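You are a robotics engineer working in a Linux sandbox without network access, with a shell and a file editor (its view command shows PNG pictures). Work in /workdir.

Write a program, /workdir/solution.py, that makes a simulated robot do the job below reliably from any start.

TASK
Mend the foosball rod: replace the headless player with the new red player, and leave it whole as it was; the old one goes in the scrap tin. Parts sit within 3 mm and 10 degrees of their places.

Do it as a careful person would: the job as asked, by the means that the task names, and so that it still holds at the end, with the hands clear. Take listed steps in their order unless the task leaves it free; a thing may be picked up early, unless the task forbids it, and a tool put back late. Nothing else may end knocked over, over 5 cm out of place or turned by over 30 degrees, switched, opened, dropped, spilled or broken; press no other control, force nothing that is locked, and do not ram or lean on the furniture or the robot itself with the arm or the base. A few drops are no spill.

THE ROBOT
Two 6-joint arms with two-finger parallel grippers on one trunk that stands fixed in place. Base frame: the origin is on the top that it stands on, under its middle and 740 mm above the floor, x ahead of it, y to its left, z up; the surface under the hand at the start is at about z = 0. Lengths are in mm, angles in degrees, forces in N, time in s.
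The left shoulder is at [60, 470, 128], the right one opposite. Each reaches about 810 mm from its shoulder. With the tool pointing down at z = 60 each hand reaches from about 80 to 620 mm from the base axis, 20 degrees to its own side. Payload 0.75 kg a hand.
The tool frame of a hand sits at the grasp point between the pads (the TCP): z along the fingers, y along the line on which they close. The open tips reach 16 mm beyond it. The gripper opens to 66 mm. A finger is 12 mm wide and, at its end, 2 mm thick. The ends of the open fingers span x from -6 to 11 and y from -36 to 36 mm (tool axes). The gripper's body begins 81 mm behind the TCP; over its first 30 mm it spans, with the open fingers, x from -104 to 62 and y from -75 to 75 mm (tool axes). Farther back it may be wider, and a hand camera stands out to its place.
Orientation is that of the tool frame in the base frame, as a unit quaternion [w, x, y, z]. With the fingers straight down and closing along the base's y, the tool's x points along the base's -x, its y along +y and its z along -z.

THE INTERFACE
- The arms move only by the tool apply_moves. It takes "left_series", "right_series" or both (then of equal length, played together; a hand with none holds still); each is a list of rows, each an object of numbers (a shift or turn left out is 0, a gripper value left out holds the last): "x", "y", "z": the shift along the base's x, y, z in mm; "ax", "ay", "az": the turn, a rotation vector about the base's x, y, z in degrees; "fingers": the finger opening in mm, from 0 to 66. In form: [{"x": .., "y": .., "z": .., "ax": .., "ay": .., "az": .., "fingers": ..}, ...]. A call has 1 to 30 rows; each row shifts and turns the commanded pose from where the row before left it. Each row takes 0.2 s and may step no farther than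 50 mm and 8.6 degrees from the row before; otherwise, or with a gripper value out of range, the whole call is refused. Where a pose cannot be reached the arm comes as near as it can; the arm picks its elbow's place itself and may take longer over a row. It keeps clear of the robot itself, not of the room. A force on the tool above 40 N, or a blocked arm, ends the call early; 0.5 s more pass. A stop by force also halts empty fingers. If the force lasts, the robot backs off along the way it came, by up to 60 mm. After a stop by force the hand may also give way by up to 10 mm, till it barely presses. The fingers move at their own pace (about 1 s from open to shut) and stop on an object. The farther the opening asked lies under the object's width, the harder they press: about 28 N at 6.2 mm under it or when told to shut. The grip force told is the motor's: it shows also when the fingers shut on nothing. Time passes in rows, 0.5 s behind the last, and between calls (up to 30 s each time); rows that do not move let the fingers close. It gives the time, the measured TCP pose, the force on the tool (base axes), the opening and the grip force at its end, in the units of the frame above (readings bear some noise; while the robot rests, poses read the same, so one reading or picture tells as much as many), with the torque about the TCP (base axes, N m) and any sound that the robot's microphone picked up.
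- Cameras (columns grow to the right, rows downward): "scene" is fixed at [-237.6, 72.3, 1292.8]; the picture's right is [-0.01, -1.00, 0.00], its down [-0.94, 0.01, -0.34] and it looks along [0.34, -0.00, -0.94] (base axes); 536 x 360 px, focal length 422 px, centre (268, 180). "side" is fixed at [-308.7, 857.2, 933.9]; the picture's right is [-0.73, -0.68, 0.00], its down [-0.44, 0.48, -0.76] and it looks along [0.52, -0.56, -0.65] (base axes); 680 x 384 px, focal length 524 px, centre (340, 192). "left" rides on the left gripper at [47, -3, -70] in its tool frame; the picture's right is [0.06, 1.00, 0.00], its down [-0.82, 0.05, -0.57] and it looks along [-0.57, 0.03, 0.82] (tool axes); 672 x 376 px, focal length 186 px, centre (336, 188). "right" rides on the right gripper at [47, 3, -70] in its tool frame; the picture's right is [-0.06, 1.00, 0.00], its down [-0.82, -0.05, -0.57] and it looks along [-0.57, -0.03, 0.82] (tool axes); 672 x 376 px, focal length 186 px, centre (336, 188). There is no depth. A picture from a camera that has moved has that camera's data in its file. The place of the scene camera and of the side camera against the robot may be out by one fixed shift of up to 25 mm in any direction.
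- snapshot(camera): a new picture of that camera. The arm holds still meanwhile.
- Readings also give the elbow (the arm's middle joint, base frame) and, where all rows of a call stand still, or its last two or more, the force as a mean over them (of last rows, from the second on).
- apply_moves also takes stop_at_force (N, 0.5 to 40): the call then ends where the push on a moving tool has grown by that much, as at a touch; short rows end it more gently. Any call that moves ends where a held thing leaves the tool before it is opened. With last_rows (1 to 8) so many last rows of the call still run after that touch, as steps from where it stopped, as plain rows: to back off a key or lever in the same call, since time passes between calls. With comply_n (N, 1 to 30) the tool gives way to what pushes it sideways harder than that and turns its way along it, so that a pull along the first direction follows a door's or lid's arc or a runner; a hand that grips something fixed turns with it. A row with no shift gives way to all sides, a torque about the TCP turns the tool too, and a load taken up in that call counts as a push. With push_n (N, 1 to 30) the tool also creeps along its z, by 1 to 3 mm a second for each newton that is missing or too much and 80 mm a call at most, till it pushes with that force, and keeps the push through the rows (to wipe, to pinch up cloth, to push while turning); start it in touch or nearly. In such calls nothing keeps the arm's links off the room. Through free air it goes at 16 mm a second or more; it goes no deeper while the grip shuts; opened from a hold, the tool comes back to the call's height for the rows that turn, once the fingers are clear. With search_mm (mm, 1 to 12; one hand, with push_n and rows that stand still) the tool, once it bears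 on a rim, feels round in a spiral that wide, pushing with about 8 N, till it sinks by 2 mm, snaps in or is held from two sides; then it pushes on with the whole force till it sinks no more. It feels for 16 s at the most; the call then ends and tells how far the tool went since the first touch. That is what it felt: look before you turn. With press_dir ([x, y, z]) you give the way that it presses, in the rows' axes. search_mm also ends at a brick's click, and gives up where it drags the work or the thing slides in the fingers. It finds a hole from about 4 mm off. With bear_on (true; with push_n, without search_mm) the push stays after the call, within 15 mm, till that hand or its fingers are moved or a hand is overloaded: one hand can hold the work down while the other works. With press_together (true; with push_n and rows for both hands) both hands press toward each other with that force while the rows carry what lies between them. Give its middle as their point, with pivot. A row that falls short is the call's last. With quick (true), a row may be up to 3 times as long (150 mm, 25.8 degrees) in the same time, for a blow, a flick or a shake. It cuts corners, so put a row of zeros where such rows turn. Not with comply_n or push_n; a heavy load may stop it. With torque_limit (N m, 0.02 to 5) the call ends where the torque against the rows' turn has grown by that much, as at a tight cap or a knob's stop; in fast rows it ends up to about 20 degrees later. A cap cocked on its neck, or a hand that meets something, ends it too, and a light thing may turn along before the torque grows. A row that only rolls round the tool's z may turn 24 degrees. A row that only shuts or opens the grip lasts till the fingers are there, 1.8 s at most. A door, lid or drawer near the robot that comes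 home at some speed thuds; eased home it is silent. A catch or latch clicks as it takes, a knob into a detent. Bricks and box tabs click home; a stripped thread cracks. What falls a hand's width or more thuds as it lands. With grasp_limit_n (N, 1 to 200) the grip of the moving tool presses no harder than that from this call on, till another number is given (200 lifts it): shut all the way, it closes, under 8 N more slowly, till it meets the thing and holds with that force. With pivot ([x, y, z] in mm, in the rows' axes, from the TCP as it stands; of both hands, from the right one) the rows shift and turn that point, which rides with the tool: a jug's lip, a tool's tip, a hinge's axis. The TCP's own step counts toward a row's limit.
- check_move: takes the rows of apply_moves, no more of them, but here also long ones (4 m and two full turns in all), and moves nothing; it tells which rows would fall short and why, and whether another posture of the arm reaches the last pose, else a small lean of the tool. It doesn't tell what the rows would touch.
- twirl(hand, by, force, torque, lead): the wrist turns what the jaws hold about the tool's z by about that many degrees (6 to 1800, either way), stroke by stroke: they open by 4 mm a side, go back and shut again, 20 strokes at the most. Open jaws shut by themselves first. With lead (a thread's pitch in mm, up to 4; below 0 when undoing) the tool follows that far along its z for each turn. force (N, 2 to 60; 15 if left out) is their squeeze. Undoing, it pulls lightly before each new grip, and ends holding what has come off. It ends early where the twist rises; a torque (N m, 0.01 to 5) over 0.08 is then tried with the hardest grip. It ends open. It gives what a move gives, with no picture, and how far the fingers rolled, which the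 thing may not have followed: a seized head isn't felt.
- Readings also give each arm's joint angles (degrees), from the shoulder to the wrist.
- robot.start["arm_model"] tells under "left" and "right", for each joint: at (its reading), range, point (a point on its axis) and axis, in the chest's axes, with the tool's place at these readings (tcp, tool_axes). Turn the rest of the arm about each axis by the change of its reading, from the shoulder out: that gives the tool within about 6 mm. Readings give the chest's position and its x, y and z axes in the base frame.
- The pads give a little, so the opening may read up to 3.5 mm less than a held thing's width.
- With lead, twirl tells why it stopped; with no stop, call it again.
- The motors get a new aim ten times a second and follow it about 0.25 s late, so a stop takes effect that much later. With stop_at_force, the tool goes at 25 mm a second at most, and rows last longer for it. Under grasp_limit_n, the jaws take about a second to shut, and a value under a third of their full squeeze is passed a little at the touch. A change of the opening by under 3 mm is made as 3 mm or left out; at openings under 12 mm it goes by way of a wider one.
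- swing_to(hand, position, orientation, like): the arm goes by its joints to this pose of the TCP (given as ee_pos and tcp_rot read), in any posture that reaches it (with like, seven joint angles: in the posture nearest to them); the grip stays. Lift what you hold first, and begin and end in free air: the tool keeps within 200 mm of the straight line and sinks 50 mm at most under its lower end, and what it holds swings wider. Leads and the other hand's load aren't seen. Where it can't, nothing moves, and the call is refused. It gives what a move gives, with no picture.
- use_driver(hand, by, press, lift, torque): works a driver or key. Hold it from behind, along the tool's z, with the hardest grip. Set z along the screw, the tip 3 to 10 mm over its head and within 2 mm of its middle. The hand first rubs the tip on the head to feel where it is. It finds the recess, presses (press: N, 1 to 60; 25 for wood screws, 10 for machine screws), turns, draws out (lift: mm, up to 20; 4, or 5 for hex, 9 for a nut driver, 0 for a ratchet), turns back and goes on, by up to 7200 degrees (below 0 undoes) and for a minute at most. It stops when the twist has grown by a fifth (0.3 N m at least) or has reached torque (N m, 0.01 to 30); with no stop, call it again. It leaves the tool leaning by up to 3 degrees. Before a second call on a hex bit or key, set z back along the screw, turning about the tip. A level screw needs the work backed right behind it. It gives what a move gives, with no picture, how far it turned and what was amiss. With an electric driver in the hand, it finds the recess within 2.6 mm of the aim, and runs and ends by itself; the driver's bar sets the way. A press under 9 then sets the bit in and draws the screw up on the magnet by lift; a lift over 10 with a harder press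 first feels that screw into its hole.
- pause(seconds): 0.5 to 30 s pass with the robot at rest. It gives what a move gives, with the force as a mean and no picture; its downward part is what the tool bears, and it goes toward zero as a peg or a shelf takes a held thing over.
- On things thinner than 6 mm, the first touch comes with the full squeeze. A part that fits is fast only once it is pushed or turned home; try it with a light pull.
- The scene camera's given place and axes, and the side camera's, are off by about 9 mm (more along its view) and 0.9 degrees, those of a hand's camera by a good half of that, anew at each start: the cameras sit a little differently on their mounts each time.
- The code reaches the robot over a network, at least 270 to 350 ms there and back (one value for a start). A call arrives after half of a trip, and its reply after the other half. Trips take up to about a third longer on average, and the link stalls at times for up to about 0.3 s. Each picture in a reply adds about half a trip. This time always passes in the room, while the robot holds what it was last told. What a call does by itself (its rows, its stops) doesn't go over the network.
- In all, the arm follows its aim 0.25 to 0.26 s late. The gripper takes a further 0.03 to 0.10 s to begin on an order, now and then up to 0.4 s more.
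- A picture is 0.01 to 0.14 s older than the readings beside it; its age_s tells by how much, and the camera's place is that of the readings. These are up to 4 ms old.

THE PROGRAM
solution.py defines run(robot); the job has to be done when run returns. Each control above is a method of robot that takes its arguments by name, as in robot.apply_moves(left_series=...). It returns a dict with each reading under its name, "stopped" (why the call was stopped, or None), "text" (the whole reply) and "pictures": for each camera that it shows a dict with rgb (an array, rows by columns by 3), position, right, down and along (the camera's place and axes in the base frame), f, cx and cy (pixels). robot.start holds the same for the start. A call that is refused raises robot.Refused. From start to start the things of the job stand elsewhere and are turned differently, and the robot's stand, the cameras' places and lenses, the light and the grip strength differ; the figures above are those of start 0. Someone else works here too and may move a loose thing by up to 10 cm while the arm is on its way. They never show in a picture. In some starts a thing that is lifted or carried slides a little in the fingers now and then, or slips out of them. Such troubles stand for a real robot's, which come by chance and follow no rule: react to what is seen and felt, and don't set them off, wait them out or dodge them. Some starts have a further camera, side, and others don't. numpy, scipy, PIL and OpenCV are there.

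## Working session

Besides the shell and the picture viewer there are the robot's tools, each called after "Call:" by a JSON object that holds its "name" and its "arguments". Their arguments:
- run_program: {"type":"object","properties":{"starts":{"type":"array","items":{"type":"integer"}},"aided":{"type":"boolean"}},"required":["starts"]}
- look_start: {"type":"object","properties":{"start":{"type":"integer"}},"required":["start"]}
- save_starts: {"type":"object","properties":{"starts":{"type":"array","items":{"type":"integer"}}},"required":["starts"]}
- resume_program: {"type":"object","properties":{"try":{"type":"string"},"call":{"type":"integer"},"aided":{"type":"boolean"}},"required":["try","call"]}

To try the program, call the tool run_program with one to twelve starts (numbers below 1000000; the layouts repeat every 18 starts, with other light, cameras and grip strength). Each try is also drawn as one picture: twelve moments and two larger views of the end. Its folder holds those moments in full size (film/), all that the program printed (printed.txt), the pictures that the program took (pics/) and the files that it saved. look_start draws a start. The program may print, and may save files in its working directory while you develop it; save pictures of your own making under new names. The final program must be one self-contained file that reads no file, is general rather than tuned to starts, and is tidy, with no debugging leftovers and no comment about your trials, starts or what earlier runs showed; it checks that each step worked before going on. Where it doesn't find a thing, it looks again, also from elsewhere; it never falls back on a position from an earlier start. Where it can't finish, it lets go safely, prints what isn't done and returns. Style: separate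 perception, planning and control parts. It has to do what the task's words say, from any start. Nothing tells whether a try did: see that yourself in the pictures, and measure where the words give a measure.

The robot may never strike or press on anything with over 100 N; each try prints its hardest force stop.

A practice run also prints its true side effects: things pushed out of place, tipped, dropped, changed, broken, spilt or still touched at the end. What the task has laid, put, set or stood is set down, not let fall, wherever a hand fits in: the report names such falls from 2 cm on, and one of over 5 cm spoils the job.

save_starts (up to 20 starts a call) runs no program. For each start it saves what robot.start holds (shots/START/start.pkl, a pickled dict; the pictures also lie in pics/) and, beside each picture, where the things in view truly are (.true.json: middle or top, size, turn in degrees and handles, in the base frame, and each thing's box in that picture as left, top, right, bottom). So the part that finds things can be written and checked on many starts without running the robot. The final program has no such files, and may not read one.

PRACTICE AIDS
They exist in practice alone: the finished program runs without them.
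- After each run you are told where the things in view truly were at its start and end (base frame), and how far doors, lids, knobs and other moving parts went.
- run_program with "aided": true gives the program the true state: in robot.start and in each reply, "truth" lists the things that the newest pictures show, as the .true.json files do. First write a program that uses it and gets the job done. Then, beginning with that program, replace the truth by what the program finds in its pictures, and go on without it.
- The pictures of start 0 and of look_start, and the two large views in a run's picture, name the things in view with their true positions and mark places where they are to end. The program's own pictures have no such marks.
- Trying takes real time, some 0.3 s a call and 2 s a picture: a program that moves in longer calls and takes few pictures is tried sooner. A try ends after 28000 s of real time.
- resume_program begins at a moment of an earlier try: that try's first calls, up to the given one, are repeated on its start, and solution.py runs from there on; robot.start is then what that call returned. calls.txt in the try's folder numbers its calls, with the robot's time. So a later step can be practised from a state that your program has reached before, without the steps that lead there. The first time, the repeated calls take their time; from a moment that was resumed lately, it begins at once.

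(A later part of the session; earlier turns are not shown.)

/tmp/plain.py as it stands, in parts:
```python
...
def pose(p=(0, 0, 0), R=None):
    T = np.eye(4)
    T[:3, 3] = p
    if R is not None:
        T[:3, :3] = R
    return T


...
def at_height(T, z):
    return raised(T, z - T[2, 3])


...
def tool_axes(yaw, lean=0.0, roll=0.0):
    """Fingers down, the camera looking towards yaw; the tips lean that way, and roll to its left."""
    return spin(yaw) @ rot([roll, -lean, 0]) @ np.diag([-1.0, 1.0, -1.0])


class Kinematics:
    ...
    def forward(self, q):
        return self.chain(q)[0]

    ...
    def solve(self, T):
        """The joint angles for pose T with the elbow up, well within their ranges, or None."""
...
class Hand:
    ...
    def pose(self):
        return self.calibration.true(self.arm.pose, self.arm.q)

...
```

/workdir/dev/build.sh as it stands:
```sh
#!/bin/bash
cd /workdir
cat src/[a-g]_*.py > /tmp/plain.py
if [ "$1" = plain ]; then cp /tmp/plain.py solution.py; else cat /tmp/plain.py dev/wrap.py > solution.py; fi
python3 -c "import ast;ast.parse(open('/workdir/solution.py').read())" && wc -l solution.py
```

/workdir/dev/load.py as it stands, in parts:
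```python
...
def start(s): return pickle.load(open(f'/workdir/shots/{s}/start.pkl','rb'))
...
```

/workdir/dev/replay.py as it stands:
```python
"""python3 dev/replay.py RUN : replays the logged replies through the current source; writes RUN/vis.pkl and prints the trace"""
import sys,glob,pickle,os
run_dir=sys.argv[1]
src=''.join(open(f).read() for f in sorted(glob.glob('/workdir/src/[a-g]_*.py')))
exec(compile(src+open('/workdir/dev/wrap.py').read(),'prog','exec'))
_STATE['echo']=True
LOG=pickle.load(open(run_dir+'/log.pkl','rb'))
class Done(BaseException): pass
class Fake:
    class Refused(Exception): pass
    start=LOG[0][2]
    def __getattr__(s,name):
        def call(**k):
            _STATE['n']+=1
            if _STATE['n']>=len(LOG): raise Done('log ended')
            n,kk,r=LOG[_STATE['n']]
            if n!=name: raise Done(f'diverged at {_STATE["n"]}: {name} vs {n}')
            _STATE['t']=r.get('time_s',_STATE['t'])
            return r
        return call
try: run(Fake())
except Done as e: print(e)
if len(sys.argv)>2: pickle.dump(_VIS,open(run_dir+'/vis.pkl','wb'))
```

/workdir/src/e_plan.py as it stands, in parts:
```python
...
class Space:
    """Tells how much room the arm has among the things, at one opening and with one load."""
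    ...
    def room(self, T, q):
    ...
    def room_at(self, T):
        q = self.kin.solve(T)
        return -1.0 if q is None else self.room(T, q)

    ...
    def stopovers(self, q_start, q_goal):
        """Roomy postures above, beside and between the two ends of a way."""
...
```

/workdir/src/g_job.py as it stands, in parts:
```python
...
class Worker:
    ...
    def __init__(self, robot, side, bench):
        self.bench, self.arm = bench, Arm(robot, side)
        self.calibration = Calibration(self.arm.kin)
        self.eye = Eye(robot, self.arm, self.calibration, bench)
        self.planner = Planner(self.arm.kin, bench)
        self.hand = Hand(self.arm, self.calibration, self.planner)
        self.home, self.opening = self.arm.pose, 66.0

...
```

```bash
cd /workdir; python3 - <<'E'
import pickle,numpy as np
for s in range(0,40):
    st=pickle.load(open(f'shots/{s}/start.pkl','rb')); print(s,st['left_ee_pos'],st['left_tcp_rot'],st['right_ee_pos'],st['right_tcp_rot'],list(st['pictures']))
E
```

```text
0 [300.4, 469.8, 326.2] [-0.003, 0.0, 1.0, 0.001] [300.6, -470.1, 326.2] [-0.003, 0.002, 1.0, -0.001] ['scene', 'right', 'left', 'side']
1 [278.1, 404.4, 401.5] [-0.003, 0.001, 1.0, 0.001] [300.4, -469.7, 326.4] [-0.003, 0.0, 1.0, -0.001] ['scene', 'right', 'left', 'side']
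2 [300.3, 470.3, 326.4] [-0.003, 0.001, 1.0, 0.0] [300.6, -470.0, 326.3] [-0.003, -0.001, 1.0, -0.001] ['scene', 'right', 'left', 'side']
3 [262.0, 238.2, 399.9] [-0.003, 0.001, 1.0, 0.003] [300.2, -470.1, 326.1] [-0.004, 0.001, 1.0, -0.001] ['scene', 'right', 'left', 'side']
4 [290.7, 301.5, 401.5] [-0.004, 0.001, 1.0, 0.002] [300.7, -469.9, 326.2] [-0.004, -0.002, 1.0, -0.001] ['scene', 'right', 'left', 'side']
5 [300.0, 470.6, 326.1] [-0.004, 0.001, 1.0, 0.0] [300.3, -469.7, 326.1] [-0.004, -0.002, 1.0, 0.0] ['scene', 'right', 'left', 'side']
6 [287.5, 359.6, 401.5] [-0.003, 0.0, 1.0, 0.003] [300.5, -469.8, 326.6] [-0.003, -0.002, 1.0, 0.001] ['scene', 'right', 'left', 'side']
7 [279.6, 311.8, 401.2] [-0.004, 0.0, 1.0, 0.003] [300.8, -470.0, 326.3] [-0.003, 0.0, 1.0, 0.0] ['scene', 'right', 'left', 'side']
8 [290.0, 370.0, 401.7] [-0.003, 0.0, 1.0, 0.002] [300.5, -469.9, 326.1] [-0.004, -0.001, 1.0, 0.0] ['scene', 'right', 'left', 'side']
9 [300.4, 470.2, 326.1] [-0.004, 0.001, 1.0, -0.001] [300.4, -470.2, 326.4] [-0.003, -0.002, 1.0, -0.001] ['scene', 'right', 'left', 'side']
10 [263.2, 325.6, 402.0] [-0.002, 0.0, 1.0, 0.003] [300.7, -470.2, 326.2] [-0.003, -0.002, 1.0, -0.001] ['scene', 'right', 'left', 'side']
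11 [247.5, 337.6, 401.6] [-0.003, 0.001, 1.0, 0.003] [300.6, -470.2, 326.4] [-0.004, -0.001, 1.0, -0.001] ['scene', 'right', 'left', 'side']
12 [269.3, 320.5, 401.8] [-0.003, 0.0, 1.0, 0.002] [300.6, -470.0, 326.2] [-0.003, 0.0, 1.0, -0.001] ['scene', 'right', 'left', 'side']
13 [264.7, 324.6, 401.8] [-0.003, 0.0, 1.0, 0.003] [300.3, -469.8, 326.4] [-0.003, 0.0, 1.0, 0.001] ['scene', 'right', 'left', 'side']
14 [264.8, 324.5, 401.5] [-0.003, 0.0, 1.0, 0.002] [300.3, -469.8, 325.8] [-0.003, 0.001, 1.0, -0.001] ['scene', 'right', 'left', 'side']
15 [286.2, 306.0, 401.4] [-0.003, 0.001, 1.0, 0.003] [300.2, -469.9, 326.0] [-0.004, -0.001, 1.0, -0.001] ['scene', 'right', 'left', 'side']
16 [269.6, 321.0, 401.8] [-0.002, 0.0, 1.0, 0.003] [300.4, -470.0, 326.4] [-0.003, -0.002, 1.0, -0.001] ['scene', 'right', 'left', 'side']
17 [256.6, 331.1, 402.1] [-0.002, -0.001, 1.0, 0.002] [300.3, -470.2, 325.9] [-0.004, 0.002, 1.0, 0.001] ['scene', 'right', 'left', 'side']
18 [276.3, 314.7, 401.4] [-0.003, 0.0, 1.0, 0.003] [300.6, -470.1, 326.2] [-0.003, 0.002, 1.0, -0.001] ['scene', 'right', 'left', 'side']
19 [259.8, 328.6, 401.7] [-0.003, 0.0, 1.0, 0.002] [300.3, -469.8, 326.3] [-0.004, 0.0, 1.0, -0.001] ['scene', 'right', 'left', 'side']
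20 [300.3, 470.2, 326.3] [-0.004, 0.001, 1.0, 0.0] [300.6, -469.9, 326.5] [-0.003, -0.001, 1.0, -0.001] ['scene', 'right', 'left', 'side']
21 [262.4, 237.9, 399.9] [-0.003, 0.001, 1.0, 0.003] [300.2, -470.0, 326.5] [-0.003, 0.001, 1.0, -0.001] ['scene', 'right', 'left', 'side']
22 [265.7, 323.8, 401.7] [-0.003, 0.001, 1.0, 0.002] [300.7, -469.9, 326.1] [-0.003, -0.002, 1.0, -0.001] ['scene', 'right', 'left', 'side']
23 [299.9, 470.6, 325.9] [-0.004, 0.001, 1.0, 0.0] [300.4, -469.8, 326.1] [-0.004, -0.002, 1.0, 0.0] ['scene', 'right', 'left', 'side']
24 [242.5, 341.8, 401.8] [-0.002, -0.001, 1.0, 0.002] [300.2, -470.2, 326.7] [-0.003, -0.002, 1.0, 0.001] ['scene', 'right', 'left', 'side']
25 [287.0, 305.4, 401.0] [-0.004, 0.0, 1.0, 0.003] [300.5, -470.0, 326.1] [-0.004, 0.0, 1.0, 0.0] ['scene', 'right', 'left', 'side']
26 [263.0, 326.1, 401.7] [-0.003, 0.0, 1.0, 0.002] [300.7, -470.3, 326.1] [-0.003, -0.001, 1.0, 0.0] ['scene', 'right', 'left', 'side']
27 [300.2, 470.4, 326.1] [-0.004, 0.001, 1.0, -0.001] [300.5, -469.8, 326.3] [-0.003, -0.002, 1.0, -0.001] ['scene', 'right', 'left', 'side']
28 [258.2, 329.7, 402.1] [-0.003, 0.0, 1.0, 0.002] [300.8, -470.1, 326.2] [-0.004, -0.002, 1.0, -0.001] ['scene', 'right', 'left', 'side']
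29 [290.9, 301.5, 401.2] [-0.004, 0.0, 1.0, 0.004] [300.6, -470.0, 326.3] [-0.004, -0.001, 1.0, -0.001] ['scene', 'right', 'left', 'side']
30 [304.9, 287.0, 400.4] [-0.002, 0.0, 1.0, 0.002] [300.5, -470.2, 326.1] [-0.004, 0.0, 1.0, -0.001] ['scene', 'right', 'left', 'side']
31 [290.4, 364.3, 401.7] [-0.003, 0.0, 1.0, 0.003] [300.5, -469.7, 326.5] [-0.003, 0.0, 1.0, 0.001] ['scene', 'right', 'left', 'side']
32 [284.7, 307.3, 401.4] [-0.004, 0.0, 1.0, 0.003] [300.5, -469.8, 326.1] [-0.004, 0.001, 1.0, -0.001] ['scene', 'right', 'left', 'side']
33 [292.5, 299.3, 401.6] [-0.003, 0.001, 1.0, 0.003] [300.3, -470.1, 326.2] [-0.004, -0.001, 1.0, -0.001] ['scene', 'right', 'left', 'side']
34 [264.1, 325.1, 401.6] [-0.003, -0.001, 1.0, 0.002] [300.5, -470.0, 326.6] [-0.003, -0.002, 1.0, -0.001] ['scene', 'right', 'left', 'side']
35 [250.9, 335.4, 402.3] [-0.002, 0.0, 1.0, 0.002] [300.4, -470.1, 326.0] [-0.004, 0.002, 1.0, 0.001] ['scene', 'right', 'left', 'side']
36 [296.2, 295.3, 401.2] [-0.003, 0.0, 1.0, 0.003] [300.6, -470.1, 326.1] [-0.004, 0.002, 1.0, -0.001] ['scene', 'right', 'left', 'side']
37 [274.6, 315.9, 401.4] [-0.003, 0.0, 1.0, 0.003] [300.3, -470.0, 326.3] [-0.004, 0.0, 1.0, -0.001] ['scene', 'right', 'left', 'side']
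38 [300.2, 470.4, 326.3] [-0.003, 0.001, 1.0, -0.001] [300.5, -470.0, 326.4] [-0.003, -0.001, 1.0, -0.001] ['scene', 'right', 'left', 'side']
39 [292.4, 299.4, 401.4] [-0.003, 0.001, 1.0, 0.002] [300.0, -469.9, 326.5] [-0.004, 0.001, 1.0, -0.001] ['scene', 'right', 'left', 'side']
```

View /workdir/runs/015_start3/film.png

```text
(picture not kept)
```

```bash
cd /workdir; python3 - <<'E'
p='src/g_job.py'; s=open(p).read()
s=s.replace('self.home, self.opening = self.arm.pose, 66.0','self.home, self.opening = pose(self.arm.kin.shoulder + [230, 0, 195], tool_axes(0)), 66.0')
open(p,'w').write(s)
E
dev/build.sh
```

```text
2002 solution.py
```

Call:
{"name": "run_program", "arguments": {"starts": [3,7], "aided": true}}

```text
start 3: the program ran to its end; ended at 398 s after 200 calls; force stops 0; side effects: none; picture: runs/016_start3/film.png
truly, at the start (base frame, mm): rubber buffer middle [140.0, 100.0, 69.0], turned -90.0 degrees; red player middle [140.0, 112.0, 90.0], turned -90.0 degrees; white spacer middle [140.0, 100.0, 117.0], turned -90.0 degrees; red player middle [260.0, 76.0, 14.0], turned -51.0 degrees; white spacer middle [140.0, 100.0, 171.0], turned -90.0 degrees; red player middle [140.0, 112.0, 197.0], turned -90.0 degrees; rubber buffer middle [140.0, 101.0, 219.0], turned -90.0 degrees; yellow end cap middle [140.0, 100.0, 238.0], turned -90.0 degrees; headless player middle [140.0, 122.0, 144.0], turned -90.0 degrees; foot scrap top [190.0, -170.0, 4.0], turned -90.0 degrees; stripped foosball game middle [550.0, -320.0, 50.0], turned -94.0 degrees; yellow dip pot middle [50.0, -300.0, 19.0], turned -83.0 degrees
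truly, at the end (base frame, mm): rubber buffer middle [140.0, 100.0, 69.0], turned -90.0 degrees; red player middle [140.0, 112.0, 90.0], turned -90.0 degrees; white spacer middle [140.0, 100.0, 117.0], turned -90.0 degrees; red player middle [179.0, -45.0, 10.0], turned -65.0 degrees; white spacer middle [165.0, 250.0, 13.0], turned -60.0 degrees; red player middle [316.0, 239.0, 14.0], turned -90.0 degrees; rubber buffer middle [40.0, 197.0, 7.0], turned -90.0 degrees; yellow end cap middle [239.0, 174.0, 11.0], turned 60.0 degrees; headless player middle [189.0, -167.0, 18.0], turned 84.0 degrees; foot scrap top [190.0, -170.0, 4.0], turned -90.0 degrees; foosball rod leaflet middle [601.0, 509.0, 133.0], turned -94.0 degrees; stripped foosball game middle [550.0, -320.0, 50.0], turned -94.0 degrees; yellow dip pot middle [50.0, -300.0, 19.0], turned -83.0 degrees
Trying again to put the new player on, as the arm stopped: stopped in row 6 (left hand): the held thing left the tool; the commanded pose is now the measured one.
Trying again to put the new player on, as there is no free way for the arm.
Trying again to put the new player on, as there is no free way for the arm.
Trying again to put the new player on, as there is no free way for the arm.
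Trying again to put the new player on, as there is no free way for the arm.
Trying again to put the new player on, as there is no free way for the arm.
Trying again to put the new player on, as there is no free way for the arm.
Trying again to put the new player on, as there is no free way for the arm.
Trying again to put the new player on, as there is no free way for the arm.
Trying again to put the new player on, as there is no free way for the arm.
Trying again to put the new player on, as there is no free way for the arm.
Trying again to put the new player on, as there is no free way for the arm.
Trying again to put the new player on, as there is no free way for the arm.
Trying again to put the new player on, as there is no free way for the arm.
Stopped, as the tries to put the new player on keep failing. Not done: put the new player on; put the upper spacer on; put the top player on; put the upper buffer on; put the end cap on; press the cap home; check the rod.
robot time 398.0 calls 200 cpu 86

start 7: the program ran to its end; ended at 488 s after 273 calls; force stops 0; side effects: none; picture: runs/016_start7/film.png
truly, at the start (base frame, mm): rubber buffer middle [240.0, 200.0, 69.0], turned -90.0 degrees; red player middle [240.0, 212.0, 90.0], turned -90.0 degrees; white spacer middle [240.0, 200.0, 117.0], turned -90.0 degrees; red player middle [477.0, 293.0, 14.0], turned 1.0 degrees; white spacer middle [240.0, 200.0, 171.0], turned -90.0 degrees; red player middle [240.0, 212.0, 197.0], turned -90.0 degrees; rubber buffer middle [240.0, 201.0, 219.0], turned -90.0 degrees; yellow end cap middle [240.0, 200.0, 238.0], turned -90.0 degrees; headless player middle [240.0, 222.0, 144.0], turned -90.0 degrees; foot scrap top [290.0, -70.0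, 4.0], turned -90.0 degrees; yellow dip pot middle [150.0, -200.0, 19.0], turned -83.0 degrees
truly, at the end (base frame, mm): rubber buffer middle [240.0, 200.0, 69.0], turned -90.0 degrees; red player middle [240.0, 212.0, 90.0], turned -90.0 degrees; white spacer middle [240.0, 200.0, 117.0], turned -90.0 degrees; red player middle [240.0, 212.0, 144.0], turned -90.0 degrees; white spacer middle [240.0, 200.0, 171.0], turned -115.0 degrees; red player middle [240.0, 212.0, 197.0], turned -90.0 degrees; rubber buffer middle [240.0, 200.0, 219.0], turned -153.0 degrees; yellow end cap middle [240.0, 200.0, 238.0], turned -84.0 degrees; headless player middle [292.0, -69.0, 18.0], turned -89.0 degrees; foot scrap top [290.0, -70.0, 4.0], turned -90.0 degrees; yellow dip pot middle [150.0, -200.0, 19.0], turned -83.0 degrees
robot time 488.3 calls 273 cpu 55
```

```bash
cd /workdir; sed -n '136,260p' runs/016_start3/trace.txt | grep -v -E "^(left|right)_" | cut -c1-220; echo; tail -40 runs/016_start7/trace.txt | cut -c1-200
```

```text
[ 97  207.9 c   33] travel< goal [290. 470. 323.] y0 l0 r0 miss [0.7 1.8 2.8] rot [-0.5 -0.2 -0.1] F [10.9 -1.3  7.7] gap 66.1
[ 97  207.9 c   33] find_stand> ==== right
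[ 98  213.1 c   33] travel< goal [175.6  -7.3 230. ] y113 l0 r0 miss [-3.1  1.3  0.1] rot [0.3 0.7 0.2] F [ -4.7 -19.8  -7.4] gap 66.1
[ 99  213.1 c   33] anchor< True [-0.   0.6  0.3  1.2 -0.1  0.1] q 0.86 n 297
[ 99  213.1 c   33] meet_stand< True q 0.87 sc 0.66 body 0.77 shown 1.00
[100  217.9 c   34] travel< goal [119.1 -14.9 300. ] y44 l0 r0 miss [-0.8  1.   0.5] rot [-0.2 -0.9 -0.3] F [ 0.8 -4.2  0.3] gap 66.1
[101  217.9 c   34] anchor< True [-6.8  1.1  0.9  1.  -0.4 -0.2] q 0.87 n 259
[102  224.4 c   34] travel< goal [216.9  22.7 170. ] y179 l0 r0 miss [-0.  -0.3 -2.6] rot [-0.6  1.2 -0.2] F [1.3 2.  6.8] gap 66.1
[103  224.4 c   34] anchor< True [-0.8 -0.9  0.4  0.2 -0.3  0. ] q 0.79 n 283
[104  227.9 c   34] travel< goal [141.8 -15.5 295. ] y134 l0 r0 miss [-0.1  0.1 -1.6] rot [-0.4  0.8  0.2] F [-0.6 -4.  -7.4] gap 66.1
[105  227.9 c   35] anchor< True [0.1 0.2 0.  0.1 0.  0. ] q 0.85 n 255
[106  231.4 c   35] travel< goal [132.2 -15.8 285. ] y89 l0 r0 miss [ 0.8  0.1 -2.6] rot [ 0.2  0.  -0. ] F [ 6.4 28.7 14. ] gap 66.1
[107  231.4 c   35] anchor< True [-0.1  0.   0.   0.  -0.1  0. ] q 0.89 n 233
[107  231.4 c   35] find_stand< mountq 0.95
[107  231.4 c   35] take> ==== right headless player loose [237.4  -4.1   0.3] yaw 149.0 tilt 0.0 grip [237.4  -4.1  28.3] y149 l0 r0 gap 41
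[108  235.9 c   35] travel< goal [237.4  -4.1  71. ] y149 l0 r0 miss [-2.4 -1.7 -2.7] rot [-0.4  0.9  0.1] F [0.9 2.3 5.6] gap 40.9
[109  235.9 c   35] anchor< True [ 0.4 -0.8 -0.7 -0.1 -0.1  0.1] q 0.65 n 350
[109  235.9 c   35] see_in_place< True [237.2  -4.9   0.4] yaw 148.9 tilt 0.0 q 0.87 sc 0.91 body 0.91 shown 1.00
[110  238.3 c   35] move< goal [237.2  -4.9  49.5] miss [-0.7 -2.4 -2.5] rot [-0.2  0.8  0.4] F [-4.7 -9.9  0.7] gap 40.9
[111  238.3 c   35] anchor< True [ 0.1 -0.1 -0.1 -0.1  0.1  0. ] q 0.72 n 262
[111  238.3 c   36] see_in_place< True [237.3  -5.   -0. ] yaw 148.9 tilt 0.0 q 0.86 sc 0.88 body 0.88 shown 1.00
[112  240.9 c   36] move< goal [237.3  -5.   28. ] miss [-0.2 -1.   1.2] rot [0.1 0.5 0.2] F [1.2 0.2 4.6] gap 40.9
[113  240.9 c   36] anchor< True [ 0.2  0.2 -0.3 -0.   0.1  0. ] q 0.66 n 249
[113  240.9 c   36] see_in_place< True [237.9  -5.3   0. ] yaw 148.9 tilt 0.0 q 0.83 sc 0.89 body 0.89 shown 0.91
[114  243.5 c   36] fingers< 0 -> 18.3 at [237.2  -6.5  26.7] F [0.5 0.3 5.6]
[115  243.5 c   36] see_held< True in_hand [ 0.5 -0.1 26.5] slant 0.4 pose [237.2  -7.   -0.4] yaw 149.6 tilt 0.4 q 0.80 sc 0.90 body 0.90 shown 0.91
[115  243.5 c   36] scrap> ==== right headless player hand [237.2  -7.   -0.4] yaw 149.6 tilt 0.4
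[116  246.3 c   36] move< goal [236.9  -6.6  81.6] miss [ 0.9  2.4 -2.6] rot [ 0.1  0.2 -0.4] F [ 2.8  5.3 -7.5] gap 18.3
[117  246.3 c   36] anchor< True [ 0.1  0.1  0.1  0.  -0.  -0. ] q 0.62 n 232
[117  246.3 c   36] see_held< True in_hand [ 0.6 -0.1 26.3] slant 0.8 pose [237.7  -4.8  52.8] yaw 149.2 tilt 0.8 q 0.82 sc 0.86 body 0.86 shown 0.91
[118  250.5 c   36] travel< goal [ 187.3 -159.6  159.3] y82 l1 r0 miss [-0.3  0.2  5.8] rot [ 1.3 -0.3 -0.1] F [ 5.6 14.5  2.8] gap 18.3
[119  250.5 c   37] see_held< True in_hand [ 0.5  0.  26.6] slant 0.8 pose [ 187.1 -159.   138.2] yaw 82.2 tilt 1.3 q 0.86 sc 0.88 body 0.90 shown 0.91
[119  250.5 c   37] see_tin< True [ 180.8 -177.1    5.2] yaw 89.3 tilt 0.0 q 0.09 sc 0.80 body 0.86 shown 0.52
[120  253.6 c   37] travel< goal [ 183.5 -154.8   90.8] y83 l1 r0 miss [0.5 0.6 1.9] rot [ 0.3 -0.3 -0.1] F [1.1 1.  5.7] gap 18.3
[121  253.6 c   37] see_held< True in_hand [ 0.5  0.  26.6] slant 0.9 pose [ 183.6 -154.4   65. ] yaw 83.3 tilt 0.4 q 0.87 sc 0.91 body 0.91 shown 0.91
[121  253.6 c   37] see_tin< False  q 1.00 sc 1.00 body 1.00 shown 0.38
[122  256.5 c   37] move< goal [ 183.6 -154.1   42.8] miss [ 0.1 -0.2  0.6] rot [ 0.   0.1 -0. ] F [0.4 1.4 5.8] gap 18.3
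[123  257.9 c   37] move< goal [ 183.6 -154.1   37.8] miss [ 0.  -0.1  0.1] rot [ 0.1  0.  -0. ] F [0.5 2.8 4.8] gap 18.3
[124  259.2 c   37] move< goal [ 183.6 -154.1   34.3] miss [-0.1 -0.6  0.5] rot [ 0.   0.1 -0.1] F [1.  1.2 5.3] gap 18.3
[125  260.5 c   37] move< goal [ 183.6 -154.1   31.8] miss [ 0.2 -0.2 -0.2] rot [ 0.   0.1 -0.1] F [0.4 1.6 5.2] gap 18.3
[126  261.8 c   37] move< goal [ 183.6 -154.1   29.3] miss [0.3 0.  1.8] rot [ 0.   0.1 -0. ] F [ 0.5  0.6 12.8] gap 18.3
[127  263.6 c   37] fingers< 40.6 -> 40.3 at [ 183.5 -153.6   29.3] F [0.  1.2 6. ]
[128  265.5 c   37] move< goal [ 183.6 -154.5   71. ] miss [-0.3 -1.7 -1.8] rot [ 0.  -0.  -0.1] F [ 0.1  0.1 -8.7] gap 40.3
[129  265.5 c   38] anchor< True [-1.  -0.9 -1.2 -0.1  0.2 -0. ] q 0.68 n 154
[129  265.5 c   38] see_in_place< True [ 181.7 -154.9    2.8] yaw 83.0 tilt 0.0 q 0.87 sc 0.87 body 0.92 shown 1.00
[130  268.1 c   38] travel< goal [ 169.3 -204.8  130. ] y68 l0 r0 miss [0.3 0.9 1.4] rot [ 0.1 -0.4 -0. ] F [ 5.8 12.5 -0.8] gap 66.1
[131  268.1 c   38] anchor< True [ 0.1 -0.7  0.1  0.   0.  -0.1] q 0.84 n 149
[131  268.1 c   38] see_tin< True [ 179.5 -179.6    4. ] yaw 89.1 tilt 0.0 q 0.90 sc 0.96 body 0.96 shown 1.00
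[132  272.8 c   38] travel< goal [ 290. -470.  323.] y0 l0 r0 miss [-2.3  0.9  4.8] rot [ 0.1 -1.  -0.3] F [ 1.9  0.8 -7.4] gap 66.1
[132  272.8 c   38] take> ==== left new player loose [260.6  58.9  -0.4] yaw -51.2 tilt 0.0 grip [260.6  58.9  28.6] y-51 l0 r0 gap 41
[133  277.5 c   38] travel< goal [260.6  58.9  71. ] y-51 l0 r0 miss [2.6 0.3 1.5] rot [-1.2 -0.8  0. ] F [-6.5 14.5 -0.7] gap 40.9
[134  277.5 c   39] see_in_place< True [260.4  59.3   0.1] yaw -51.2 tilt 0.0 q 0.92 sc 0.94 body 0.94 shown 1.00
[135  280.1 c   39] move< goal [260.4  59.3  49.6] miss [-0.2  2.  -1.9] rot [-0.4 -0.7 -0.2] F [ 2.7 -2.8  5.6] gap 40.9
[136  280.1 c   39] see_in_place< True [260.6  59.3   0.2] yaw -51.2 tilt 0.0 q 0.94 sc 0.93 body 0.93 shown 1.00
[137  282.7 c   39] move< goal [260.6  59.3  29.2] miss [-0.  -0.3 -1.3] rot [-0.9  0.3  0.6] F [ 1.5 -4.4  5. ] gap 40.9
[138  282.7 c   39] see_in_place< True [260.4  59.2   0.1] yaw -51.2 tilt 0.0 q 0.93 sc 0.92 body 0.92 shown 1.00
[139  285.2 c   39] fingers< 0 -> 18.3 at [260.2  59.4  27.2] F [-1.5  0.1  7.7]
[140  285.2 c   39] see_held< True in_hand [-0.1 -0.1 27. ] slant 0.4 pose [259.9  58.9  -0.2] yaw -51.1 tilt 0.7 q 0.92 sc 0.93 body 0.93 shown 1.00
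[140  285.2 c   39] fit> ==== left new player hand [259.9  58.9  -0.2] yaw -51.1 tilt 0.7
[141  288.0 c   39] move< goal [260.5  60.   82.1] miss [ 3.1 -1.5  1.4] rot [-1.3 -0.4  0.3] F [-0.9  2.  -8.9] gap 18.3
[142  288.0 c   39] see_held< True in_hand [ 0.  -0.1 26.9] slant 0.9 pose [263.5  57.8  56.8] yaw -50.9 tilt 1.1 q 0.91 sc 0.91 body 0.91 shown 1.00
[142  288.0 c   39] thread> ==== left new player hand [263.5  57.8  56.8] yaw -50.9 tilt 1.1
[143  291.6 c   40] STOPPED time_s: 291.6
[143  291.6 c   40] TEXT heard: thud, thud
[143  291.6 c   40] travel! Setback the arm stopped: stopped in row 6 (left hand): the held thing left the tool; the commanded pose is now the measured one
[143  291.6 c   40] thread! Setback the arm stopped: stopped in row 6 (left hand): the held thing left the tool; the commanded pose is now the measured one
[143  291.6 c   40] fit! Setback the arm stopped: stopped in row 6 (left hand): the held thing left the tool; the commanded pose is now the measured one
[143  291.6 c   40] recover> ==== left
[145  295.0 c   40] fingers< 40.6 -> 40.0 at [212.   89.9 271. ] F [ 0.9 -1.1  1.8]
[145  295.0 c   40] find> ==== left new player None [212.   88.8 244.1] yaw -58.3 tilt 1.5
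[146  296.7 c   40] travel< goal [200.9 117.  290. ] y-68 l0 r0 miss [-0.3  0.5  5. ] rot [-0.4 -0.4 -0.1] F [  6.  -15.5   8.9] gap 66.1
[147  296.7 c   40] anchor< True [-0.   0.3 -0.3 -0.   0.1 -0. ] q 0.90 n 310
[147  296.7 c   41] see_anywhere< True [187.5 -25.7  -0.3] yaw -47.0 tilt 0.0 q 0.35 sc 0.39 body 0.42 shown 0.97
[147  296.7 c   41] examine> ==== left new player loose [187.5 -25.7  -0.3] yaw -47.0 tilt 0.0
[148  301.6 c   41] travel< goal [180.    3.4 130. ] y-76 l0 r0 miss [-2.   3.7 -0.8] rot [-0.1  0.5  0.3] F [ 2.1 -2.8  5.4] gap 66.1
[149  301.6 c   41] see_anywhere< True [187.8 -25.4  -0.8] yaw -46.5 tilt 0.0 q 0.26 sc 0.45 body 0.46 shown 1.00
[149  301.6 c   42] take> ==== left new player loose [187.8 -25.4  -0.8] yaw -46.5 tilt 0.0 grip [190.6 -26.8  27.8] y-27 l-15 r-0 gap 51
[150  305.7 c   42] travel< goal [200.8 -31.9  70.5] y-27 l-15 r-0 miss [-0.8  2.5 -4. ] rot [ 0.4 -0.3 -0.2] F [-10.4  26.3  -3.2] gap 51.0
[151  305.7 c   42] see_in_place< True [187.6 -25.5  -0.1] yaw -46.9 tilt 0.0 q 0.92 sc 0.83 body 0.83 shown 1.00
[152  308.2 c   42] move< goal [195.3 -29.4  49.2] miss [-2.3 -0.3 -0.5] rot [ 0.3 -0.3  0.9] F [ 10.1 -27.2  -0.1] gap 51.0
[153  308.2 c   42] see_in_place< True [187.6 -25.4  -0.1] yaw -46.7 tilt 0.0 q 0.85 sc 0.84 body 0.84 shown 1.00
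[154  310.7 c   42] move< goal [190.4 -26.8  28.5] miss [-2.1 -1.7  3.3] rot [-0.2 -0.3 -0.1] F [  5.5 -18.5  -1.2] gap 51.0
[155  310.7 c   42] see_in_place< True [187.5 -25.3   0.2] yaw -46.7 tilt 0.0 q 0.84 sc 0.86 body 0.86 shown 1.00
[156  313.0 c   42] move< goal [190.3 -26.7  28.8] miss [-1.2  1.  -3.2] rot [ 0.1 -0.3 -0. ] F [ 2.3 -6.5  5.9] gap 51.0
[157  315.0 c   42] fingers< 0 -> 18.0 at [189.1 -25.6  25.1] F [ 0.3 -1.1  6.3]
[158  315.0 c   43] see_held< True in_hand [-6.4 -0.  24. ] slant 14.8 pose [189.2 -25.5   0.3] yaw -26.0 tilt 0.5 q 0.91 sc 0.81 body 0.81 shown 1.00
[158  315.0 c   43] fit> ==== left new player hand [189.2 -25.5   0.3] yaw -26.0 tilt 0.5
[159  317.8 c   43] move< goal [202.1 -32.5  79.9] miss [ 0.1 -1.6 -1.1] rot [-0.2 -0.1  0.1] F [-10.   27.8  -4.4] gap 18.0
[160  317.8 c   43] see_held< True in_hand [-6.4 -0.1 23.9] slant 14.9 pose [202.3 -34.3  53.9] yaw -25.9 tilt 0.4 q 0.90 sc 0.82 body 0.82 shown 1.00
[160  317.8 c   43] park> ==== left new player hand [202.3 -34.3  53.9] yaw -25.9 tilt 0.4
[161  317.8 c   43] see_held< True in_hand [-6.4 -0.1 23.9] slant 14.9 pose [202.4 -34.3  54. ] yaw -26.0 tilt 0.3 q 0.90 sc 0.81 body 0.81 shown 1.00
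[161  317.8 c   46] travel! NoWay there is no free way for the arm
[161  317.8 c   46] park! NoWay there is no free way for the arm
[161  317.8 c   46] fit! NoWay there is no free way for the arm
[161  317.8 c   46] recover> ==== left
[162  323.5 c   46] fit> ==== left new player hand [202.4 -34.3  54. ] yaw -26.0 tilt 0.3
[163  323.5 c   46] see_held< True in_hand [-6.4 -0.1 23.9] slant 14.9 pose [202.8 -34.8  54.2] yaw -25.9 tilt 0.2 q 0.91 sc 0.81 body 0.81 shown 1.00
[163  323.5 c   46] park> ==== left new player hand [202.8 -34.8  54.2] yaw -25.9 tilt 0.2
[164  323.5 c   46] see_held< True in_hand [-6.4 -0.1 23.9] slant 14.9 pose [202.8 -34.8  54.2] yaw -25.9 tilt 0.2 q 0.91 sc 0.81 body 0.81 shown 1.00
[164  323.5 c   49] travel! NoWay there is no free way for the arm
[164  323.5 c   49] park! NoWay there is no free way for the arm
[164  323.5 c   49] fit! NoWay there is no free way for the arm
[164  323.5 c   49] recover> ==== left
[165  328.9 c   49] fit> ==== left new player hand [202.8 -34.8  54.2] yaw -25.9 tilt 0.2
[166  328.9 c   49] see_held< True in_hand [-6.4 -0.1 23.9] slant 14.9 pose [203.1 -35.   54.1] yaw -25.9 tilt 0.2 q 0.90 sc 0.81 body 0.81 shown 1.00
[166  328.9 c   49] park> ==== left new player hand [203.1 -35.   54.1] yaw -25.9 tilt 0.2
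[167  328.9 c   49] see_held< True in_hand [-6.4 -0.1 23.9] slant 14.9 pose [203.1 -35.   54.1] yaw -25.9 tilt 0.2 q 0.91 sc 0.81 body 0.81 shown 1.00
[167  328.9 c   52] travel! NoWay there is no free way for the arm
[167  328.9 c   52] park! NoWay there is no free way for the arm
[167  328.9 c   52] fit! NoWay there is no free way for the arm
[167  328.9 c   52] recover> ==== left
[168  334.4 c   52] fit> ==== left new player hand [203.1 -35.   54.1] yaw -25.9 tilt 0.2
[169  334.4 c   52] see_held< True in_hand [-6.4 -0.1 23.9] slant 14.9 pose [203.3 -35.1  53.8] yaw -26.0 tilt 0.1 q 0.90 sc 0.80 body 0.80 shown 1.00
[169  334.4 c   52] park> ==== left new player hand [203.3 -35.1  53.8] yaw -26.0 tilt 0.1

[237  434.6 c   53] see_in_place< True [339.5 250.5  -3.6] yaw -30.7 tilt 0.0 q 0.95 sc 0.92 body 1.00 shown 1.00
[238  436.9 c   53] move< goal [339.5 250.5  18.3] miss [-1.5 -1.1 -0. ] rot [-0.3 -0.7 -0.3] F [ 1.6 -2.8  5.3] gap 42.4
[239  436.9 c   53] see_in_place< True [340.1 250.4  -4.1] yaw -30.7 tilt 0.0 q 0.96 sc 0.93 body 1.00 shown 1.00
[240  438.8 c   53] move< goal [340.1 250.4  17.8] miss [-2.6  0.2 -1.3] rot [-0.2 -0.5 -0.3] F [-4.6  2.1  2.9] gap 42.4
[241  440.6 c   53] fingers< 0 -> 19.8 at [337.7 250.8  16.4] F [-3.6  0.   4.4]
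[242  440.6 c   53] see_held< True in_hand [-2.3  0.2 20.6] slant 0.5 pose [339.7 249.8  -4. ] yaw -31.1 tilt 0.2 q 0.78 sc 0.96 body 0.99 shown 1.00
[242  440.6 c   53] fit> ==== left end cap hand [339.7 249.8  -4. ] yaw -31.1 tilt 0.2
[243  443.2 c   53] move< goal [336.9 250.9  75.7] miss [-1.5  0.9  1. ] rot [-0.7 -0.7  0.2] F [-0.9  2.1 -8.5] gap 19.8
[244  443.2 c   53] anchor< True [-0.1  0.1  0.4  0.1 -0.1  0. ] q 0.69 n 429
[244  443.2 c   53] see_held< True in_hand [-2.   0.2 19.8] slant 0.8 pose [337.1 251.1  57.5] yaw -30.9 tilt 0.6 q 0.81 sc 0.97 body 0.97 shown 1.00
[244  443.2 c   53] thread> ==== left end cap hand [337.1 251.1  57.5] yaw -30.9 tilt 0.6
[245  448.4 c   53] travel< goal [240.  202.6 284.3] y-90 l1 r-0 miss [-0.3  0.4  0.4] rot [-0.2  0.3 -0. ] F [ 7.8 -9.9  7.6] gap 19.8
[246  448.4 c   54] anchor< True [-0. -0.  0. -0. -0.  0.] q 0.90 n 332
[246  448.4 c   54] see_held< True in_hand [-1.2  0.3 18.5] slant 1.2 pose [239.6 202.4 266.2] yaw -90.7 tilt 0.3 q 0.79 sc 0.98 body 0.98 shown 1.00
[247  450.7 c   54] move< goal [239.9 201.9 272.9] miss [-0.4 -0.1  0.4] rot [ 0.1 -0.2  0. ] F [  8.2 -11.6   8.4] gap 19.8
[248  452.2 c   54] move< goal [239.9 201.9 266.9] miss [-0.2  0.2  0.2] rot [ 0.1 -0.1  0.1] F [  6.2 -11.    7.5] gap 19.8
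[249  453.6 c   54] move< goal [239.9 201.9 261.9] miss [-0.   0.3 -1. ] rot [ 0.2 -0.1  0.1] F [  7.2 -10.4   8. ] gap 19.8
[250  455.0 c   54] move< goal [239.9 201.9 256.9] miss [ 0.3  0.  -0. ] rot [-0.  -0.1 -0.1] F [ 6.5 -9.9  7.5] gap 19.8
[251  456.5 c   54] move< goal [239.9 201.9 253.9] miss [ 0.2 -0.1  0.7] rot [-0.  -0.1 -0.1] F [ 7.2 -8.4  5.8] gap 19.8
[252  457.9 c   54] move< goal [239.9 201.9 250.9] miss [-0.3 -0.4  0.7] rot [-0.3 -0.4  0.1] F [  8.  -11.2   7.1] gap 19.8
[253  457.9 c   54] see_held< True in_hand [-0.8  0.3 17.9] slant 1.3 pose [239.9 200.5 233.7] yaw -90.6 tilt 0.4 q 0.83 sc 0.98 body 0.98 shown 1.00
[254  459.8 c   54] move< goal [239.9 201.6 251.9] miss [-0.6 -0.5  0.5] rot [-0.  -0.1  0.1] F [-7.1  8.3 -9.5] gap 19.8
[255  461.2 c   54] move< goal [239.9 201.6 246.9] miss [ 0.2 -0.6 -0.9] rot [ 0.1  0.  -0. ] F [ 0.1 -2.7  6.9] gap 19.8
[256  462.5 c   54] move< goal [239.9 201.6 243.4] miss [-0.  -0.5  2. ] rot [-0.4 -0.2 -0. ] F [  6.  -12.4   9. ] gap 19.8
[257  464.1 c   54] fingers< 42.7 -> 42.8 at [240.1 202.4 243.5] F [ 6.3 -9.6  6.1]
[258  465.9 c   54] move< goal [240.1 202.4 286.5] miss [-0.4  0.1  0.5] rot [ 0.1  0.2 -0.2] F [ -7.1   7.9 -10.5] gap 42.8
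[259  465.9 c   54] anchor< True [-0.  0.  0. -0. -0.  0.] q 0.85 n 356
[259  465.9 c   54] see_on_rod< True [240.2 199.9 228.2] yaw -90.4 tilt 0.0 q 0.98 sc 1.00 body 1.00 shown 1.00
[259  465.9 c   54] press_home> ==== left end cap rod [240.2 199.9 228.2] yaw -90.4 tilt 0.0
[260  468.1 c   54] travel< goal [240.2 200.3 288.2] y-90 l0 r0 miss [-0.7 -0.   0.5] rot [-0.4  0.2  0.1] F [ -5.5  10.5 -10.2] gap 7.6
[261  468.1 c   55] anchor< True [-0.  0. -0. -0. -0.  0.] q 0.91 n 361
[262  470.9 c   55] move< goal [240.2 200.3 276.2] miss [0.5 0.3 0.1] rot [-0.2  0.3  0.2] F [  6.6 -11.    8. ] gap 7.6
[263  472.3 c   55] move< goal [240.2 200.3 270.2] miss [0.3 0.4 0.4] rot [-0.3  0.3  0.4] F [  7.8 -10.2   8.3] gap 7.6
[264  473.7 c   55] move< goal [240.2 200.3 266.2] miss [-0.4  0.5 -0. ] rot [-0.4  0.2  0.2] F [  8.5 -11.    7.9] gap 7.6
[269  479.9 c   55] TEXT heard: snap
[269  479.9 c   55] press< miss [-1.1  1.2 -1.2] aim-pose [ 2.3 -1.4 -9.9] F [ 4.2 -5.8 22. ] sounds snap
[270  481.6 c   55] move< goal [240.2 200.3 291.2] miss [ 0.3 -0.2  0.3] rot [-0.1  0.   0.3] F [-6.9  8.  -8.9] gap 7.6
[271  484.6 c   55] travel< goal [213.3 213.6 320. ] y-26 l0 r0 miss [-0.6  0.3  4.3] rot [-0.6 -1.2  0.1] F [ 2.6 -2.8 -1.6] gap 66.0
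[272  484.6 c   55] anchor< True [-0.1 -0.1  0.2 -0.   0.   0.1] q 0.92 n 363
[273  488.3 c   55] travel< goal [290.  470.  322.9] y0 l0 r0 miss [-1.3  0.2  0.6] rot [-0.2  0.1  0. ] F [ 7.9 -1.4  4.7] gap 66.0
```

View /workdir/runs/016_start3/film.png

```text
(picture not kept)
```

```bash
cd /workdir; export OMP_NUM_THREADS=1 OPENBLAS_NUM_THREADS=1; cat > dev/extra.py <<'E'
_r0=Space.route
def _r1(s,start,q,goal):
    try: return _r0(s,start,q,goal)
    except NoWay:
        qq=s.kin.solve(goal); print('DBG',_G(start),q,s.room(start,q),_G(goal),qq,None if qq is None else s.room(goal,qq))
        for z in (80,110,150,200,270,300): print(z,s.room_at(at_height(start,z)),s.room_at(at_height(goal,z)))
        for q1 in np.linspace(q,qq,12): print(_G(s.kin.forward(q1)),s.room(s.kin.forward(q1),q1))
        for q1 in s.stopovers(q,qq): print('  so',_G(s.kin.forward(q1)),s.room(s.kin.forward(q1),q1))
        raise SystemExit
Space.route=_r1
E
python3 dev/replay.py runs/016_start3 | sed -n '/DBG/,$p'; rm dev/extra.py
```

```text
DBG [202.3 -34.3  78.7] y-27 l-15 r0 [70.4 47.3 45.8 10.2 97.8 44.1] 24.078277431978094 [-98.9 156.5  79.7] y-121 l-15 r-0 [117.3  14.5 101.3  -0.8  79.1  -3.1] 60.0
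80 24.437526537158575 60.0
110 32.222588963628766 60.0
150 -1.0 60.0
200 -1.0 60.0
270 -1.0 60.0
300 -1.0 -1.0
[202.3 -34.3  78.7] y-27 l-15 r0 24.078277431978094
[164.8 -32.3  80.9] y-35 l-14 r0 12.439346289581259
[128.2 -26.6  82.7] y-43 l-14 r0 12.826174226163815
[ 92.9 -17.2  84.1] y-52 l-14 r0 1.9399714246637743
[59.4 -4.3 85.2] y-60 l-14 r0 -24.18290737787186
[28.1 11.8 85.8] y-68 l-14 r0 -47.21950398212196
[-0.8 30.7 85.9] y-77 l-14 r0 -52.0
[-26.9  52.3  85.6] y-86 l-14 r0 -26.578763316981902
[-50.   76.1  84.9] y-94 l-14 r0 -5.898852189869736
[-69.7 101.6  83.7] y-103 l-14 r0 13.868233933257592
[-86.1 128.6  81.9] y-112 l-15 r0 39.981483279550716
[-98.9 156.5  79.7] y-121 l-15 r-0 60.0
  so [202.3 -34.3 110. ] y-27 l-15 r0 32.22464550501384
  so [-98.9 156.5 110. ] y-121 l-15 r-0 60.0
  so [-98.9 156.5 200. ] y-121 l-15 r-0 60.0
  so [-98.9 156.5 270. ] y-121 l-15 r-0 60.0
  so [-111.7   58.2  186.4] y-121 l-15 r-0 24.164965374676036
  so [-155.1  163.5  171.2] y-121 l-15 r-0 60.0
  so [-156.4  262.2  107.7] y-121 l-15 r-0 60.0
  so [-54.3 200.  171.7] y-121 l-15 r-0 60.0
  so [-202.7   89.4  207.4] y-121 l-15 r-0 60.0
  so [-26.1 219.7 102.1] y-121 l-15 r-0 60.0
  so [138.   34.2 249.5] y-43 l-14 r0 24.98973932741635
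  so [ 88.9 112.4 255.1] y-74 l-14 r0 22.14452132637622
  so [233.   11.8 161.5] y-27 l-15 r0 60.0
  so [-60.3 178.8 137.1] y-111 l-14 r0 60.0
  so [-127.8  172.   187.1] y-121 l-15 r-0 60.0
  so [-155.8  186.4  210.1] y-121 l-15 r-0 60.0
  so [-13.9 182.1 176.3] y-121 l-15 r-0 48.96733701078993
  so [-156.1   85.6   99.3] y-121 l-15 r-0 60.0
  so [-55.8 255.  228.5] y-121 l-15 r-0 60.0
  so [ 93.7  31.4 213.4] y-27 l-15 r0 27.4836935552606
  so [246.9  70.9 122.1] y-27 l-15 r0 48.12942237084136
  so [184.  -26.5 119.6] y-27 l-15 r0 39.12090992898196
  so [-79.  265.9 254.1] y-121 l-15 r-0 60.0
  so [-89.1 239.4 241.2] y-121 l-15 r-0 60.0
```

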